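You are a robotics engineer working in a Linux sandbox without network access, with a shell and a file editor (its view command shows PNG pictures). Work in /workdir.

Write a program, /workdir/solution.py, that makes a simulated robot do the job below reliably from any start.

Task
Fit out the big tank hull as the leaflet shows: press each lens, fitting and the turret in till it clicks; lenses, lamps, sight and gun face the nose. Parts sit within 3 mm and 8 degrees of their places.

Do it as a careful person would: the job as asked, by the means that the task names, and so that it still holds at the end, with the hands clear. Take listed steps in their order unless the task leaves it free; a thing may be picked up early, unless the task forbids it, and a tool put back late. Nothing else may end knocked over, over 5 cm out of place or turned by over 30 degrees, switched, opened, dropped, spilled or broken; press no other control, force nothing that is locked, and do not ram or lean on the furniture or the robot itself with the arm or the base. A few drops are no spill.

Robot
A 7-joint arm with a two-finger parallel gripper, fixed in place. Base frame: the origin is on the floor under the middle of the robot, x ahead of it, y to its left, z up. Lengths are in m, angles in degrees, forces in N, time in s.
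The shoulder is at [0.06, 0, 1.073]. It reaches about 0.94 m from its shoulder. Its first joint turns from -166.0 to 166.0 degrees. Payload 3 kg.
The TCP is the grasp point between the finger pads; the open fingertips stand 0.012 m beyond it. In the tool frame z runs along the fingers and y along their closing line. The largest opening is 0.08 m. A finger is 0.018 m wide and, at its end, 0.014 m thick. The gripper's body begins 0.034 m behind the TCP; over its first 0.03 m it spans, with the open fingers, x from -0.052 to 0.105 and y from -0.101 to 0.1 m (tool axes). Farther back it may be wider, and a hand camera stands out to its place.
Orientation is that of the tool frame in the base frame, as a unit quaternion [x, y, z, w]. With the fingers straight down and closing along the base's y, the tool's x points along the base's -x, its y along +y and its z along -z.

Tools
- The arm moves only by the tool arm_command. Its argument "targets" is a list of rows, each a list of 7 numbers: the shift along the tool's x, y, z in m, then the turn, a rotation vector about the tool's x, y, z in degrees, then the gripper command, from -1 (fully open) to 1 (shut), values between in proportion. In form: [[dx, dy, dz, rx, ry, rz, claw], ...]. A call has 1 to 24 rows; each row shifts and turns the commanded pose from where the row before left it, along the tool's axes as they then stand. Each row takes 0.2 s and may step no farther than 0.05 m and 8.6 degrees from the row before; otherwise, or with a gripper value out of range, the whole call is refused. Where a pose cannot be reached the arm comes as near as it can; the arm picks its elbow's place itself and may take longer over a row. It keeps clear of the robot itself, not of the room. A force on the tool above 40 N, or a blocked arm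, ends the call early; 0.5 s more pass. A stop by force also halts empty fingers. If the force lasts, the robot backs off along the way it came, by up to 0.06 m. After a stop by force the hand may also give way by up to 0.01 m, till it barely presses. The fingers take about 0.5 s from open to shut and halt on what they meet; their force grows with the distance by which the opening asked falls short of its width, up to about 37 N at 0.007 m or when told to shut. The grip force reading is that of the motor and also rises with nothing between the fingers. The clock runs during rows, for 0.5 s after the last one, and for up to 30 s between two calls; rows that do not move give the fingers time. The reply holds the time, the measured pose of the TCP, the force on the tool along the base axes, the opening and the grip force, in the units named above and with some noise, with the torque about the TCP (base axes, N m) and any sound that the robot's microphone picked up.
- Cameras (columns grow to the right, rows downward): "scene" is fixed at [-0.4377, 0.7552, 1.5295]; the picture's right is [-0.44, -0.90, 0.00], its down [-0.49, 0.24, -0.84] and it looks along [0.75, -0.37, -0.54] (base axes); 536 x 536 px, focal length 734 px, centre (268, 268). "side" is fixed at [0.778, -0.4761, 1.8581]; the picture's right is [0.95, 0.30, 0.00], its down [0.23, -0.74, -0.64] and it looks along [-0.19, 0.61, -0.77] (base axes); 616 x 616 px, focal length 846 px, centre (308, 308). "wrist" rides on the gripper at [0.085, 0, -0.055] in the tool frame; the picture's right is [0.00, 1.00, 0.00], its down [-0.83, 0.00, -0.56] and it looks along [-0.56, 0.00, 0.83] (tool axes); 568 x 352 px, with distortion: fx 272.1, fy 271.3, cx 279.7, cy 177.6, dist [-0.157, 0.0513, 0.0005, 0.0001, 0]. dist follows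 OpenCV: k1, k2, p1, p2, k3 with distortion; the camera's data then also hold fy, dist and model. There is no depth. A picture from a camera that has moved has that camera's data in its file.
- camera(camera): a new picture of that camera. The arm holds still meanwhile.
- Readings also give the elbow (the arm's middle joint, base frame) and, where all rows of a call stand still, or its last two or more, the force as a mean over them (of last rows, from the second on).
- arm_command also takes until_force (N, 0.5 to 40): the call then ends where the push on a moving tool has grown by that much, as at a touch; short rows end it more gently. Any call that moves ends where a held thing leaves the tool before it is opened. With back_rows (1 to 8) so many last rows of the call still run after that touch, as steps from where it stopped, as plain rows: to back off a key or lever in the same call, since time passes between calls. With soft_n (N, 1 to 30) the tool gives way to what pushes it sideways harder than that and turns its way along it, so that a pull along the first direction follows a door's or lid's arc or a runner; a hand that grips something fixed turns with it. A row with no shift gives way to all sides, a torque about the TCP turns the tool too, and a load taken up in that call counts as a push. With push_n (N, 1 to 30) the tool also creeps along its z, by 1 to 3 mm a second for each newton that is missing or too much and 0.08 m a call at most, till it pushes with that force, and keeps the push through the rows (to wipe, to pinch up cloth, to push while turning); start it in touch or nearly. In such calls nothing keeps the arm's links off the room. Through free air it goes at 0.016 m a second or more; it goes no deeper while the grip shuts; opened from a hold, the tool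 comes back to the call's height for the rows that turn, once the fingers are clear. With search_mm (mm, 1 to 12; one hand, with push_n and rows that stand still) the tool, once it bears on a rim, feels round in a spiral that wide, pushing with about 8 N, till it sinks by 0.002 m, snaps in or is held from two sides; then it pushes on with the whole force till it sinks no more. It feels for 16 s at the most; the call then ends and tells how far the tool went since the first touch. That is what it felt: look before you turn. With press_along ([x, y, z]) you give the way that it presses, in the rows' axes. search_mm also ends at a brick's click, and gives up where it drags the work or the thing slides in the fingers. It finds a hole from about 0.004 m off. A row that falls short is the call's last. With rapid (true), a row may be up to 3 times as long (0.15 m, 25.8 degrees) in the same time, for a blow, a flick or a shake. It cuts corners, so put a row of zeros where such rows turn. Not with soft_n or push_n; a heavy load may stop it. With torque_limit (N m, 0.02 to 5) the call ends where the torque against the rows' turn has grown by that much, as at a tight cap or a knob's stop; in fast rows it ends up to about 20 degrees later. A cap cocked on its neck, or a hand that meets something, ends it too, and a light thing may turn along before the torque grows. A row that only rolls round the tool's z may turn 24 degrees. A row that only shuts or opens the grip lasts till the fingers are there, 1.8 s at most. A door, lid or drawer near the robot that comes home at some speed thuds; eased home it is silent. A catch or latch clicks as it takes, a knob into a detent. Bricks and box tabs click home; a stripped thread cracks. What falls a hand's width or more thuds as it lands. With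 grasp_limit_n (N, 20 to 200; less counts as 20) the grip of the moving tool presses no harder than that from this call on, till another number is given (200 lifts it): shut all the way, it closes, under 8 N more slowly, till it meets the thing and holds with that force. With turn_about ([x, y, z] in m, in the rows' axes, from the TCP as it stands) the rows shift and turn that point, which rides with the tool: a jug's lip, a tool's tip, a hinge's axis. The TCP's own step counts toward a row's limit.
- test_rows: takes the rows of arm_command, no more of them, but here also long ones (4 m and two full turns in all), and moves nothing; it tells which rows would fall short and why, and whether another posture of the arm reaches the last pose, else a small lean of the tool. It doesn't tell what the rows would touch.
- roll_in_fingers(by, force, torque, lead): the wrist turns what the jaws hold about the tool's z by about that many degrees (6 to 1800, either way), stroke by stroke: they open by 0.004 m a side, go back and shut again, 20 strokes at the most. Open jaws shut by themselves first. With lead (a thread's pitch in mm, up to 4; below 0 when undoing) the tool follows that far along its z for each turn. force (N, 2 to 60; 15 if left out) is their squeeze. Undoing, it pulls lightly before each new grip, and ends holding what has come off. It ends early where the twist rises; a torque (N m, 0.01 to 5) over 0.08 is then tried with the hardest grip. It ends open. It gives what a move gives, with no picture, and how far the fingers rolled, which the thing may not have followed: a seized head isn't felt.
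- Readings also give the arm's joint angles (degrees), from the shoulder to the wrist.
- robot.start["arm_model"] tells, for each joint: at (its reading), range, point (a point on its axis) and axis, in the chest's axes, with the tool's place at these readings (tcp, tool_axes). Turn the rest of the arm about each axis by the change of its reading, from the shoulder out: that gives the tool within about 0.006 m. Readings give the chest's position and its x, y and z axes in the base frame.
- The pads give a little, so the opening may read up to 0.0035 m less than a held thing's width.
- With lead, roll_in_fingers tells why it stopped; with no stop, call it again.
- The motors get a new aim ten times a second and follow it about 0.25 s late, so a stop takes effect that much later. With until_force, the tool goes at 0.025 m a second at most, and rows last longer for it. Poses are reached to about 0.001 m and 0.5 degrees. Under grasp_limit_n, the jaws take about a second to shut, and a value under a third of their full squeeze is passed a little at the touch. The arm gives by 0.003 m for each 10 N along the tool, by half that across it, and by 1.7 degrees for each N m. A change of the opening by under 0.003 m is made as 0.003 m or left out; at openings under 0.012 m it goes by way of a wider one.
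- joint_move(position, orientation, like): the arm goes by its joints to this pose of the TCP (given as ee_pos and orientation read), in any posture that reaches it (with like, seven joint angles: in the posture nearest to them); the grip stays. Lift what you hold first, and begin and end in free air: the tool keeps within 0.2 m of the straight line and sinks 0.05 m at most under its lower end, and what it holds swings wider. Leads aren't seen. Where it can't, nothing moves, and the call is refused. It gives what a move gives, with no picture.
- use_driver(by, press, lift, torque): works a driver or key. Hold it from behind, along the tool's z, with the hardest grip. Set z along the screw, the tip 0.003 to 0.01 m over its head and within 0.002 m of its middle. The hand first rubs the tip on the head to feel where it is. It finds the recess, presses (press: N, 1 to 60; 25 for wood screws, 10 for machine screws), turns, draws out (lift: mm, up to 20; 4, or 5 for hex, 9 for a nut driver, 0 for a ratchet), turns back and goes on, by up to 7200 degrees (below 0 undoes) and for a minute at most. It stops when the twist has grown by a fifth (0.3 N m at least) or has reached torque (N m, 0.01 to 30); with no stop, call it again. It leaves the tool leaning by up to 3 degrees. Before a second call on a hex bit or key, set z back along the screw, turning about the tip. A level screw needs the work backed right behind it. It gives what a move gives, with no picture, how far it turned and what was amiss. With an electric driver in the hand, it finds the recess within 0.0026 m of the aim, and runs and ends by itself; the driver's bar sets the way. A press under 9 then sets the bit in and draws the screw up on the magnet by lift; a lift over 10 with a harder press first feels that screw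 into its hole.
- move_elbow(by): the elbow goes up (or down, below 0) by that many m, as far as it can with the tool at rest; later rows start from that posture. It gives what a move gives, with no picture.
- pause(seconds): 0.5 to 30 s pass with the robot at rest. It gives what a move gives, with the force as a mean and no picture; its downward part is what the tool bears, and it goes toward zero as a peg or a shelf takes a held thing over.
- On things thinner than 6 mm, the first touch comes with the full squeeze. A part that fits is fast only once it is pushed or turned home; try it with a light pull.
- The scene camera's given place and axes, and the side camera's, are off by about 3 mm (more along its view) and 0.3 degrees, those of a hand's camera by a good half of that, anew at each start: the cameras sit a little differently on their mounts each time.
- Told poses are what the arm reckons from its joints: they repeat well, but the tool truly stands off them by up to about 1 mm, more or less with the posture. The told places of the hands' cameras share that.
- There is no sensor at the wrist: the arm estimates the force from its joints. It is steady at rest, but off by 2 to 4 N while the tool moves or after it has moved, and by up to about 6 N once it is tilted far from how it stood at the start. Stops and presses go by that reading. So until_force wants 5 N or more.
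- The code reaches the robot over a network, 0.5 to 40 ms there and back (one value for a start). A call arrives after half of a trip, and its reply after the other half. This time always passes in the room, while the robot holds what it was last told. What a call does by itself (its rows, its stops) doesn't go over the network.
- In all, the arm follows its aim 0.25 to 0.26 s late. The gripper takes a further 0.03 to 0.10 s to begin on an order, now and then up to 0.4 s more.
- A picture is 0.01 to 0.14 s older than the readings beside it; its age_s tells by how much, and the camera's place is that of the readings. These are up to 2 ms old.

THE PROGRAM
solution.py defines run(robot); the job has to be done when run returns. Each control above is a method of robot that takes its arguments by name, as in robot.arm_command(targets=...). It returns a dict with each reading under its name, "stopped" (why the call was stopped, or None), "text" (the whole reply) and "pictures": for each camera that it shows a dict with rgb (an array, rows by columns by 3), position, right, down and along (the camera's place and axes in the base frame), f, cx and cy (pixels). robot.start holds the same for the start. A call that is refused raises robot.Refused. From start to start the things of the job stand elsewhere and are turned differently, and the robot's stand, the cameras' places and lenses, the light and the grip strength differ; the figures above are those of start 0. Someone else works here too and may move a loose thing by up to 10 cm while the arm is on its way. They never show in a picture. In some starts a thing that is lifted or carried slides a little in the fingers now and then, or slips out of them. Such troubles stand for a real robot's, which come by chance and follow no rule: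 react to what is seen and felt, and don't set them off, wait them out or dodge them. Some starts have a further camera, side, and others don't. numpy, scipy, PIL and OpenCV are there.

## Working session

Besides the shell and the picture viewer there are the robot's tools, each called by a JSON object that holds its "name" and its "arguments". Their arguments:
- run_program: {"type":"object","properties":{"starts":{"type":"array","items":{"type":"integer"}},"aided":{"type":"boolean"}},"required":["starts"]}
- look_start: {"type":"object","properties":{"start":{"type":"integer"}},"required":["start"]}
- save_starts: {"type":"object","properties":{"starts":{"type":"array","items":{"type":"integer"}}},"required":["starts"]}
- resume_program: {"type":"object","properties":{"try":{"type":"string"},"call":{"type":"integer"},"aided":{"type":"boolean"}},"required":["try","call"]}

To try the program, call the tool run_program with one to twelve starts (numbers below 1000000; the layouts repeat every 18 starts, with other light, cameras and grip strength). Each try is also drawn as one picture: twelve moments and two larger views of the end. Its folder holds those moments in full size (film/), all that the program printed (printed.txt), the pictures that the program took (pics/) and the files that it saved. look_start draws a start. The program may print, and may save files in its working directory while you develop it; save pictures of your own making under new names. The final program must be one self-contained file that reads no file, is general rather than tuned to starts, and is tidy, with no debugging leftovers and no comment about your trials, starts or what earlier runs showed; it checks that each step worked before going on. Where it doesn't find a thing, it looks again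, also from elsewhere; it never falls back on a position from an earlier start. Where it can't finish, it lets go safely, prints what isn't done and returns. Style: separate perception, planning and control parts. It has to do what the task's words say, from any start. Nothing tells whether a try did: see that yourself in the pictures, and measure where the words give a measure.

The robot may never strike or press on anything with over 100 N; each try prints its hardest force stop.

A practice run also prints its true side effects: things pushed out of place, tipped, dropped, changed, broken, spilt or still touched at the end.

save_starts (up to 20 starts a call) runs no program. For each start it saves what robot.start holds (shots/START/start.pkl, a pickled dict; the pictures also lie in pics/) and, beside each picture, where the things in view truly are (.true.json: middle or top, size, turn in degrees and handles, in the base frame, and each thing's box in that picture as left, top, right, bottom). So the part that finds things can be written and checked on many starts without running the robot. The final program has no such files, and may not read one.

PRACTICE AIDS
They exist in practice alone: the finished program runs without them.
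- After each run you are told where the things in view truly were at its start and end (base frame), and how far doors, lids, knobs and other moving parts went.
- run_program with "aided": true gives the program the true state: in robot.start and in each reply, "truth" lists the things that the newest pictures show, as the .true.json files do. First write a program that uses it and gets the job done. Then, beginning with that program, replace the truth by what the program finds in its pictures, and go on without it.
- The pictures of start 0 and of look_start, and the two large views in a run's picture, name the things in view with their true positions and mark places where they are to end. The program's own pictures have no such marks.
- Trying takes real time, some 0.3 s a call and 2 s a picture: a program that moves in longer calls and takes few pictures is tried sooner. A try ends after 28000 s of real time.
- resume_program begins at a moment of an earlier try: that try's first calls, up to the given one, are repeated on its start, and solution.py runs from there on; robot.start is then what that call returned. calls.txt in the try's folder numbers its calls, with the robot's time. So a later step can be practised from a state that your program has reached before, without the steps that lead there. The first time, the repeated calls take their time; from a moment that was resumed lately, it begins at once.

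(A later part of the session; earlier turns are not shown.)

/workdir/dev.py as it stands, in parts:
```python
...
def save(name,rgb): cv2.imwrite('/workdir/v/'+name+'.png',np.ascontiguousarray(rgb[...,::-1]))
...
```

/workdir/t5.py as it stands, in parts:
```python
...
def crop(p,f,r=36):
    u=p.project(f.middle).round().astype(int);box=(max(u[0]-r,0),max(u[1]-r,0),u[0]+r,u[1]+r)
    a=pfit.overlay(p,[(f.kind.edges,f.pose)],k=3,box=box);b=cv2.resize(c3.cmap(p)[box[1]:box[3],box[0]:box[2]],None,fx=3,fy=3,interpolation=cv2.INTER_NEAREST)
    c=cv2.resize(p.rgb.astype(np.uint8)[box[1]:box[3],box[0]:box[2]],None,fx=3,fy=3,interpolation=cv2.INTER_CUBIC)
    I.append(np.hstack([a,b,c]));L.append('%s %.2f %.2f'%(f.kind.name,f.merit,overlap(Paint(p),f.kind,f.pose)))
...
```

View /workdir/v/ends035.png

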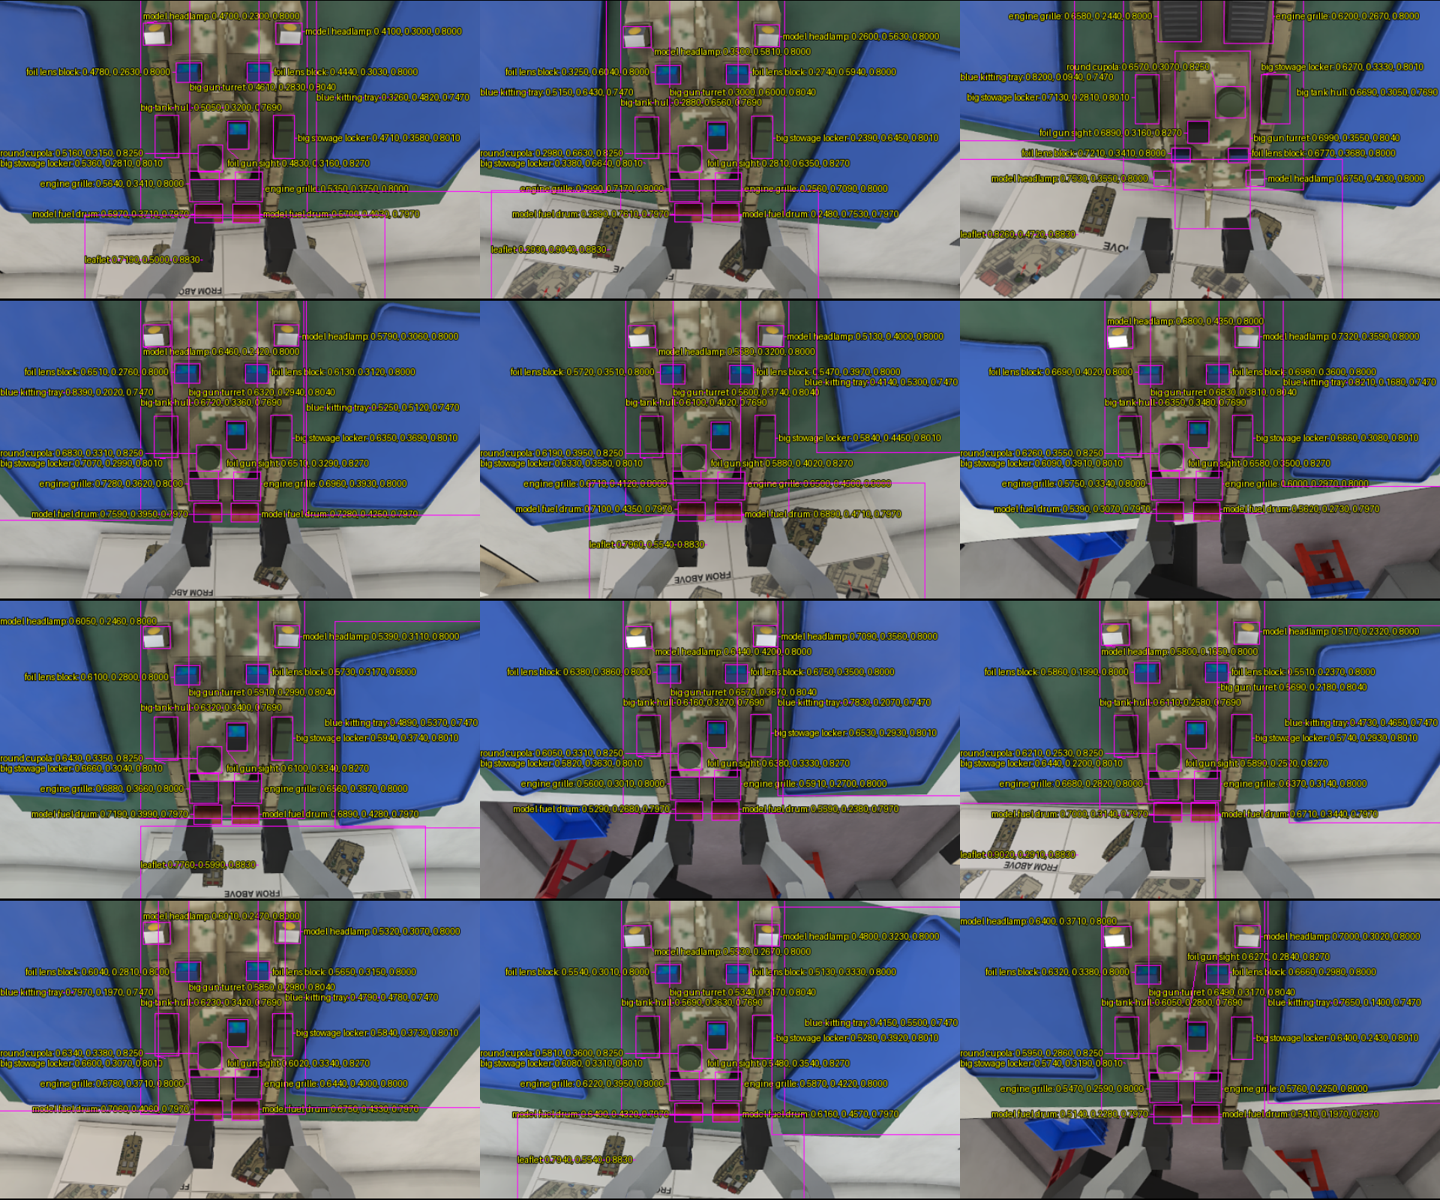

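{"name": "run_program", "arguments": {"starts": [164,165,166,167,168,169]}}

```text
start 164: the program ran to its end; ended at 353 s after 343 calls; force stops 0; side effects: none; picture: runs/036_start164/film.png
truly, at the start (base frame, m): big tank hull middle [0.26, 0.603, 0.769], turned 10.0 degrees; foil lens block middle [0.071, 0.523, 0.752], turned 5.0 degrees; foil lens block middle [0.46, 0.489, 0.752], turned 0.0 degrees; model headlamp middle [-0.004, 0.521, 0.753], turned -7.0 degrees; model headlamp middle [0.52, 0.495, 0.753], turned 16.0 degrees; big stowage locker middle [0.069, 0.603, 0.752], turned 4.0 degrees; big stowage locker middle [0.448, 0.558, 0.752], turned 2.0 degrees; engine grille middle [-0.016, 0.601, 0.752], turned -4.0 degrees; engine grille middle [0.449, 0.633, 0.752], turned 10.0 degrees; model fuel drum middle [0.062, 0.688, 0.756], turned 7.0 degrees; model fuel drum middle [0.444, 0.701, 0.756], turned 1.0 degrees; big gun turret middle [0.562, 0.631, 0.767], turned 6.0 degrees; foil gun sight middle [0.585, 0.498, 0.753], turned 1.0 degrees; round cupola middle [-0.018, 0.686, 0.751], turned 1.0 degrees; blue kitting tray middle [0.515, 0.6, 0.747], turned 6.0 degrees
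truly, at the end (base frame, m): big tank hull middle [0.26, 0.601, 0.769], turned 10.0 degrees; foil lens block middle [0.245, 0.54, 0.8], turned 10.0 degrees; foil lens block middle [0.296, 0.549, 0.8], turned 11.0 degrees; model headlamp middle [0.23, 0.508, 0.8], turned 10.0 degrees; model headlamp middle [0.321, 0.525, 0.8], turned 10.0 degrees; big stowage locker middle [0.211, 0.59, 0.801], turned 10.0 degrees; big stowage locker middle [0.31, 0.608, 0.801], turned 11.0 degrees; engine grille middle [0.228, 0.654, 0.8], turned 10.0 degrees; engine grille middle [0.272, 0.662, 0.8], turned 10.0 degrees; model fuel drum middle [0.222, 0.699, 0.797], turned 10.0 degrees; model fuel drum middle [0.263, 0.706, 0.797], turned 10.0 degrees; big gun turret middle [0.27, 0.544, 0.804], turned 10.0 degrees; foil gun sight middle [0.253, 0.58, 0.827], turned 11.0 degrees; round cupola middle [0.27, 0.607, 0.825], turned -27.0 degrees; leaflet middle [0.235, 0.857, 0.883], turned 2.0 degrees; blue kitting tray middle [0.024, 0.607, 0.747], turned 1.0 degrees
All parts have clicked home.

start 165: the program ran to its end; ended at 400 s after 377 calls; force stops 0; side effects: none; picture: runs/036_start165/film.png
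truly, at the start (base frame, m): big tank hull middle [0.609, 0.222, 0.769], turned -47.0 degrees; foil lens block middle [0.364, 0.304, 0.752], turned -40.0 degrees; foil lens block middle [0.663, 0.001, 0.752], turned -43.0 degrees; model headlamp middle [0.31, 0.356, 0.753], turned -52.0 degrees; model headlamp middle [0.711, -0.035, 0.753], turned -27.0 degrees; big stowage locker middle [0.42, 0.361, 0.752], turned -41.0 degrees; big stowage locker middle [0.702, 0.06, 0.752], turned -41.0 degrees; engine grille middle [0.359, 0.42, 0.752], turned -49.0 degrees; engine grille middle [0.753, 0.115, 0.752], turned -33.0 degrees; model fuel drum middle [0.475, 0.425, 0.756], turned -38.0 degrees; model fuel drum middle [0.796, 0.168, 0.756], turned -42.0 degrees; big gun turret middle [0.835, 0.037, 0.767], turned -37.0 degrees; foil gun sight middle [0.762, -0.077, 0.753], turned -42.0 degrees; round cupola middle [0.418, 0.481, 0.751], turned -44.0 degrees
truly, at the end (base frame, m): big tank hull middle [0.609, 0.222, 0.769], turned -46.0 degrees; foil lens block middle [0.549, 0.201, 0.8], turned -46.0 degrees; foil lens block middle [0.585, 0.163, 0.8], turned -46.0 degrees; model headlamp middle [0.515, 0.196, 0.8], turned -46.0 degrees; model headlamp middle [0.579, 0.129, 0.8], turned -46.0 degrees; big stowage locker middle [0.572, 0.257, 0.801], turned -46.0 degrees; big stowage locker middle [0.642, 0.185, 0.801], turned -46.0 degrees; engine grille middle [0.635, 0.278, 0.8], turned -46.0 degrees; engine grille middle [0.666, 0.247, 0.8], turned -47.0 degrees; model fuel drum middle [0.668, 0.309, 0.797], turned -46.0 degrees; model fuel drum middle [0.698, 0.279, 0.797], turned -47.0 degrees; big gun turret middle [0.567, 0.182, 0.804], turned -46.0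 degrees; foil gun sight middle [0.587, 0.217, 0.827], turned -46.0 degrees; round cupola middle [0.62, 0.217, 0.825], turned -98.0 degrees; leaflet middle [0.773, 0.438, 0.883], turned -42.0 degrees; blue kitting tray middle [0.779, 0.046, 0.747], turned -37.0 degrees
Setback: the locker has slid in the fingers
Setback: the locker has slid in the fingers
All parts have clicked home.

start 166: the program ran to its end; ended at 410 s after 367 calls; force stops 0; side effects: none; picture: runs/036_start166/film.png
truly, at the start (base frame, m): big tank hull middle [0.663, 0.305, 0.769], turned 124.0 degrees; foil lens block middle [0.452, 0.383, 0.752], turned -53.0 degrees; foil lens block middle [0.718, 0.12, 0.752], turned -46.0 degrees; model headlamp middle [0.411, 0.446, 0.753], turned -65.0 degrees; model headlamp middle [0.764, 0.081, 0.753], turned -30.0 degrees; big stowage locker middle [0.519, 0.427, 0.752], turned -54.0 degrees; big stowage locker middle [0.76, 0.177, 0.752], turned -44.0 degrees; engine grille middle [0.472, 0.498, 0.752], turned -62.0 degrees; engine grille middle [0.814, 0.229, 0.752], turned -36.0 degrees; model fuel drum middle [0.587, 0.477, 0.756], turned -51.0 degrees; model fuel drum middle [0.859, 0.28, 0.756], turned -45.0 degrees; big gun turret middle [0.891, 0.147, 0.767], turned -40.0 degrees; foil gun sight middle [0.812, 0.037, 0.753], turned -45.0 degrees; round cupola middle [0.543, 0.544, 0.751], turned -57.0 degrees; blue kitting tray middle [0.498, 0.467, 0.747], turned -57.0 degrees
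truly, at the end (base frame, m): big tank hull middle [0.663, 0.306, 0.769], turned 124.0 degrees; foil lens block middle [0.696, 0.36, 0.8], turned 124.0 degrees; foil lens block middle [0.725, 0.317, 0.8], turned 123.0 degrees; model headlamp middle [0.708, 0.392, 0.8], turned 124.0 degrees; model headlamp middle [0.76, 0.316, 0.8], turned 124.0 degrees; big stowage locker middle [0.636, 0.349, 0.801], turned -56.0 degrees; big stowage locker middle [0.692, 0.265, 0.801], turned -56.0 degrees; engine grille middle [0.602, 0.292, 0.8], turned -56.0 degrees; engine grille middle [0.627, 0.256, 0.8], turned -56.0 degrees; model fuel drum middle [0.565, 0.266, 0.797], turned 124.0 degrees; model fuel drum middle [0.589, 0.231, 0.797], turned -56.0 degrees; big gun turret middle [0.71, 0.338, 0.804], turned 124.0 degrees; foil gun sight middle [0.685, 0.308, 0.827], turned 124.0 degrees; round cupola middle [0.653, 0.313, 0.825], turned -71.0 degrees; leaflet middle [0.871, 0.485, 0.883], turned -43.0 degrees; blue kitting tray middle [0.836, 0.159, 0.747], turned -40.0 degrees
Setback: the locker was not where it had been
Setback: the locker was not where it had been
All parts have clicked home.

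start 167: the program ran to its end; ended at 371 s after 353 calls; force stops 0; side effects: none; picture: runs/036_start167/film.png
truly, at the start (base frame, m): big tank hull middle [0.321, 0.624, 0.769], turned 5.0 degrees; foil lens block middle [0.163, 0.49, 0.752], turned 13.0 degrees; foil lens block middle [0.493, 0.509, 0.752], turned -13.0 degrees; model headlamp middle [0.089, 0.478, 0.753], turned 1.0 degrees; model headlamp middle [0.553, 0.502, 0.753], turned 3.0 degrees; big stowage locker middle [0.15, 0.569, 0.752], turned 12.0 degrees; big stowage locker middle [0.496, 0.579, 0.752], turned -11.0 degrees; engine grille middle [0.066, 0.555, 0.752], turned 4.0 degrees; engine grille middle [0.513, 0.653, 0.752], turned -3.0 degrees; model fuel drum middle [0.131, 0.652, 0.756], turned 15.0 degrees; model fuel drum middle [0.523, 0.72, 0.756], turned -12.0 degrees; big gun turret middle [0.623, 0.627, 0.767], turned -7.0 degrees; foil gun sight middle [0.617, 0.491, 0.753], turned -12.0 degrees; round cupola middle [0.052, 0.639, 0.751], turned 9.0 degrees
truly, at the end (base frame, m): big tank hull middle [0.321, 0.622, 0.769], turned 5.0 degrees; foil lens block middle [0.3, 0.562, 0.8], turned 6.0 degrees; foil lens block middle [0.352, 0.567, 0.8], turned 6.0 degrees; model headlamp middle [0.283, 0.532, 0.8], turned 6.0 degrees; model headlamp middle [0.375, 0.541, 0.8], turned 5.0 degrees; big stowage locker middle [0.271, 0.615, 0.801], turned 5.0 degrees; big stowage locker middle [0.371, 0.625, 0.801], turned 5.0 degrees; engine grille middle [0.294, 0.678, 0.8], turned 5.0 degrees; engine grille middle [0.338, 0.682, 0.8], turned 5.0 degrees; model fuel drum middle [0.291, 0.723, 0.797], turned 5.0 degrees; model fuel drum middle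 [0.332, 0.726, 0.797], turned 5.0 degrees; big gun turret middle [0.326, 0.565, 0.804], turned 5.0 degrees; foil gun sight middle [0.312, 0.601, 0.827], turned 5.0 degrees; round cupola middle [0.331, 0.627, 0.825], turned -40.0 degrees; leaflet middle [0.297, 0.865, 0.883], turned 2.0 degrees; blue kitting tray middle [0.104, 0.567, 0.747], turned 9.0 degrees
All parts have clicked home.

start 168: the program ran to its end; ended at 342 s after 333 calls; force stops 0; side effects: none; picture: runs/036_start168/film.png
truly, at the start (base frame, m): big tank hull middle [0.635, -0.21, 0.769], turned -79.0 degrees; foil lens block middle [0.591, 0.0, 0.752], turned -80.0 degrees; foil lens block middle [0.522, -0.38, 0.752], turned -97.0 degrees; model headlamp middle [0.583, 0.075, 0.753], turned -92.0 degrees; model headlamp middle [0.521, -0.44, 0.753], turned -81.0 degrees; big stowage locker middle [0.67, 0.009, 0.752], turned -81.0 degrees; big stowage locker middle [0.592, -0.376, 0.752], turned -95.0 degrees; engine grille middle [0.662, 0.093, 0.752], turned -89.0 degrees; engine grille middle [0.667, -0.384, 0.752], turned -87.0 degrees; model fuel drum middle [0.754, 0.022, 0.756], turned -78.0 degrees; model fuel drum middle [0.735, -0.387, 0.756], turned -96.0 degrees; big gun turret middle [0.653, -0.496, 0.767], turned -91.0 degrees; foil gun sight middle [0.518, -0.505, 0.753], turned -96.0 degrees; round cupola middle [0.746, 0.102, 0.751], turned -84.0 degrees; blue kitting tray middle [0.626, -0.446, 0.747], turned -91.0 degrees
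truly, at the end (base frame, m): big tank hull middle [0.635, -0.21, 0.769], turned -79.0 degrees; foil lens block middle [0.573, -0.195, 0.8], turned -81.0 degrees; foil lens block middle [0.583, -0.246, 0.8], turned -79.0 degrees; model headlamp middle [0.542, -0.18, 0.8], turned -80.0 degrees; model headlamp middle [0.559, -0.271, 0.8], turned -80.0 degrees; big stowage locker middle [0.624, -0.161, 0.801], turned -80.0 degrees; big stowage locker middle [0.642, -0.259, 0.801], turned -79.0 degrees; engine grille middle [0.688, -0.177, 0.8], turned -79.0 degrees; engine grille middle [0.696, -0.221, 0.8], turned -79.0 degrees; model fuel drum middle [0.733, -0.17, 0.797], turned 101.0 degrees; model fuel drum middle [0.74, -0.211, 0.797], turned -80.0 degrees; big gun turret middle [0.578, -0.22, 0.804], turned -79.0 degrees; foil gun sight middle [0.614, -0.202, 0.827], turned -79.0 degrees; round cupola middle [0.642, -0.22, 0.825], turned -123.0 degrees; blue kitting tray middle [0.626, -0.446, 0.747], turned -91.0 degrees; leaflet middle [0.921, -0.186, 0.883], turned -90.0 degrees
All parts have clicked home.

start 169: the program ran to its end; ended at 404 s after 389 calls; force stops 0; side effects: none; picture: runs/036_start169/film.png
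truly, at the start (base frame, m): big tank hull middle [0.654, 0.384, 0.769], turned -51.0 degrees; foil lens block middle [0.454, 0.45, 0.752], turned -24.0 degrees; foil lens block middle [0.718, 0.153, 0.752], turned -52.0 degrees; model headlamp middle [0.388, 0.485, 0.753], turned -36.0 degrees; model headlamp middle [0.76, 0.109, 0.753], turned -36.0 degrees; big stowage locker middle [0.492, 0.52, 0.752], turned -25.0 degrees; big stowage locker middle [0.765, 0.205, 0.752], turned -50.0 degrees; engine grille middle [0.417, 0.56, 0.752], turned -33.0 degrees; engine grille middle [0.825, 0.251, 0.752], turned -42.0 degrees; model fuel drum middle [0.527, 0.598, 0.756], turned -22.0 degrees; model fuel drum middle [0.875, 0.297, 0.756], turned -51.0 degrees; big gun turret middle [0.893, 0.162, 0.767], turned -46.0 degrees; foil gun sight middle [0.803, 0.061, 0.753], turned -51.0 degrees; round cupola middle [0.457, 0.635, 0.751], turned -28.0 degrees
truly, at the end (base frame, m): big tank hull middle [0.654, 0.384, 0.769], turned -51.0 degrees; foil lens block middle [0.593, 0.368, 0.8], turned -52.0 degrees; foil lens block middle [0.625, 0.328, 0.8], turned -51.0 degrees; model headlamp middle [0.558, 0.366, 0.8], turned -51.0 degrees; model headlamp middle [0.616, 0.295, 0.8], turned -51.0 degrees; big stowage locker middle [0.621, 0.422, 0.801], turned -51.0 degrees; big stowage locker middle [0.684, 0.344, 0.801], turned -51.0 degrees; engine grille middle [0.686, 0.438, 0.8], turned -51.0 degrees; engine grille middle [0.713, 0.403, 0.8], turned -51.0 degrees; model fuel drum middle [0.721, 0.465, 0.797], turned -51.0 degrees; model fuel drum middle [0.748, 0.432, 0.797], turned -52.0 degrees; big gun turret middle [0.609, 0.348, 0.804], turned -51.0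 degrees; foil gun sight middle [0.632, 0.381, 0.827], turned -52.0 degrees; round cupola middle [0.664, 0.378, 0.825], turned -36.0 degrees; leaflet middle [0.824, 0.545, 0.883], turned -47.0 degrees; blue kitting tray middle [0.455, 0.546, 0.747], turned -28.0 degrees
Setback: the cupola has slid in the fingers
All parts have clicked home.
```

```bash
cd /workdir && python - <<'E'
import re
s=open('chk.py').read()
new='''D={164:"260 601 769 10|245 540 800 10|296 549 800 11|230 508 800 10|321 525 800 10|211 590 801 10|310 608 801 11|228 654 800 10|272 662 800 10|222 699 797 10|263 706 797 10|270 544 804 10|253 580 827 11|270 607 825 -27",
165:"609 222 769 -46|549 201 800 -46|585 163 800 -46|515 196 800 -46|579 129 800 -46|572 257 801 -46|642 185 801 -46|635 278 800 -46|666 247 800 -47|668 309 797 -46|698 279 797 -47|567 182 804 -46|587 217 827 -46|620 217 825 -98",
166:"663 306 769 124|696 360 800 124|725 317 800 123|708 392 800 124|760 316 800 124|636 349 801 -56|692 265 801 -56|602 292 800 -56|627 256 800 -56|565 266 797 124|589 231 797 -56|710 338 804 124|685 308 827 124|653 313 825 -71",
167:"321 622 769 5|300 562 800 6|352 567 800 6|283 532 800 6|375 541 800 5|271 615 801 5|371 625 801 5|294 678 800 5|338 682 800 5|291 723 797 5|332 726 797 5|326 565 804 5|312 601 827 5|331 627 825 -40",
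168:"635 -210 769 -79|573 -195 800 -81|583 -246 800 -79|542 -180 800 -80|559 -271 800 -80|624 -161 801 -80|642 -259 801 -79|688 -177 800 -79|696 -221 800 -79|733 -170 797 101|740 -211 797 -80|578 -220 804 -79|614 -202 827 -79|642 -220 825 -123",
169:"654 384 769 -51|593 368 800 -52|625 328 800 -51|558 366 800 -51|616 295 800 -51|621 422 801 -51|684 344 801 -51|686 438 800 -51|713 403 800 -51|721 465 797 -51|748 432 797 -52|609 348 804 -51|632 381 827 -52|664 378 825 -36"}
'''
exec(re.sub(r'D=\{.*?\}\n',lambda m:new,s,flags=re.S))
from PIL import Image
o=Image.new('RGB',(1440,600))
for i,s in enumerate(range(164,170)): o.paste(Image.open('/workdir/runs/036_start%d/film.png'%s).crop((640,600,1280,1000)).resize((480,300)),(i%3*480,i//3*300))
o.save('/workdir/v/ends036.png')
E
md5sum solution.py final_035.py runs/036_start169/solution.py
```

```text
164 worst 1.8 mm, 1 deg
165 worst 1.6 mm, 1 deg
166 worst 1.7 mm, 1 deg
167 worst 2.0 mm, 1 deg
168 worst 1.8 mm, 2 deg
169 worst 2.0 mm, 1 deg
f5cecb324c0d6e90e55cbe900887df23  solution.py
f5cecb324c0d6e90e55cbe900887df23  final_035.py
f5cecb324c0d6e90e55cbe900887df23  runs/036_start169/solution.py
```

View /workdir/v/ends036.png

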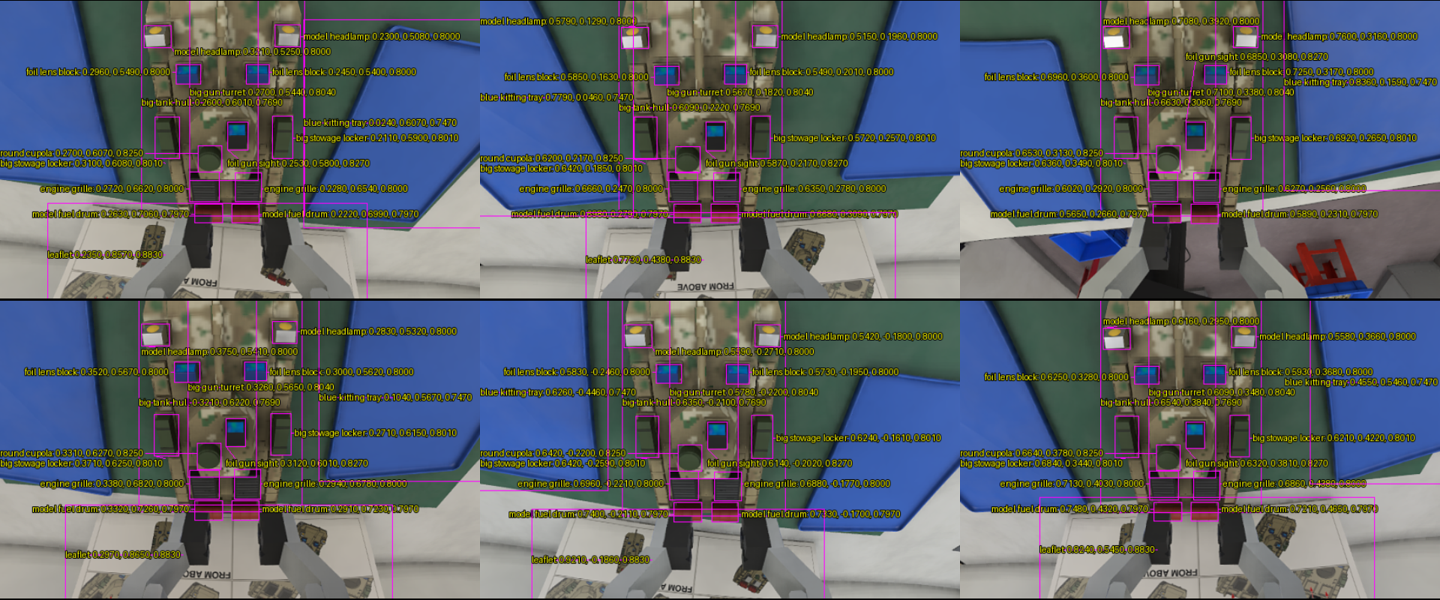

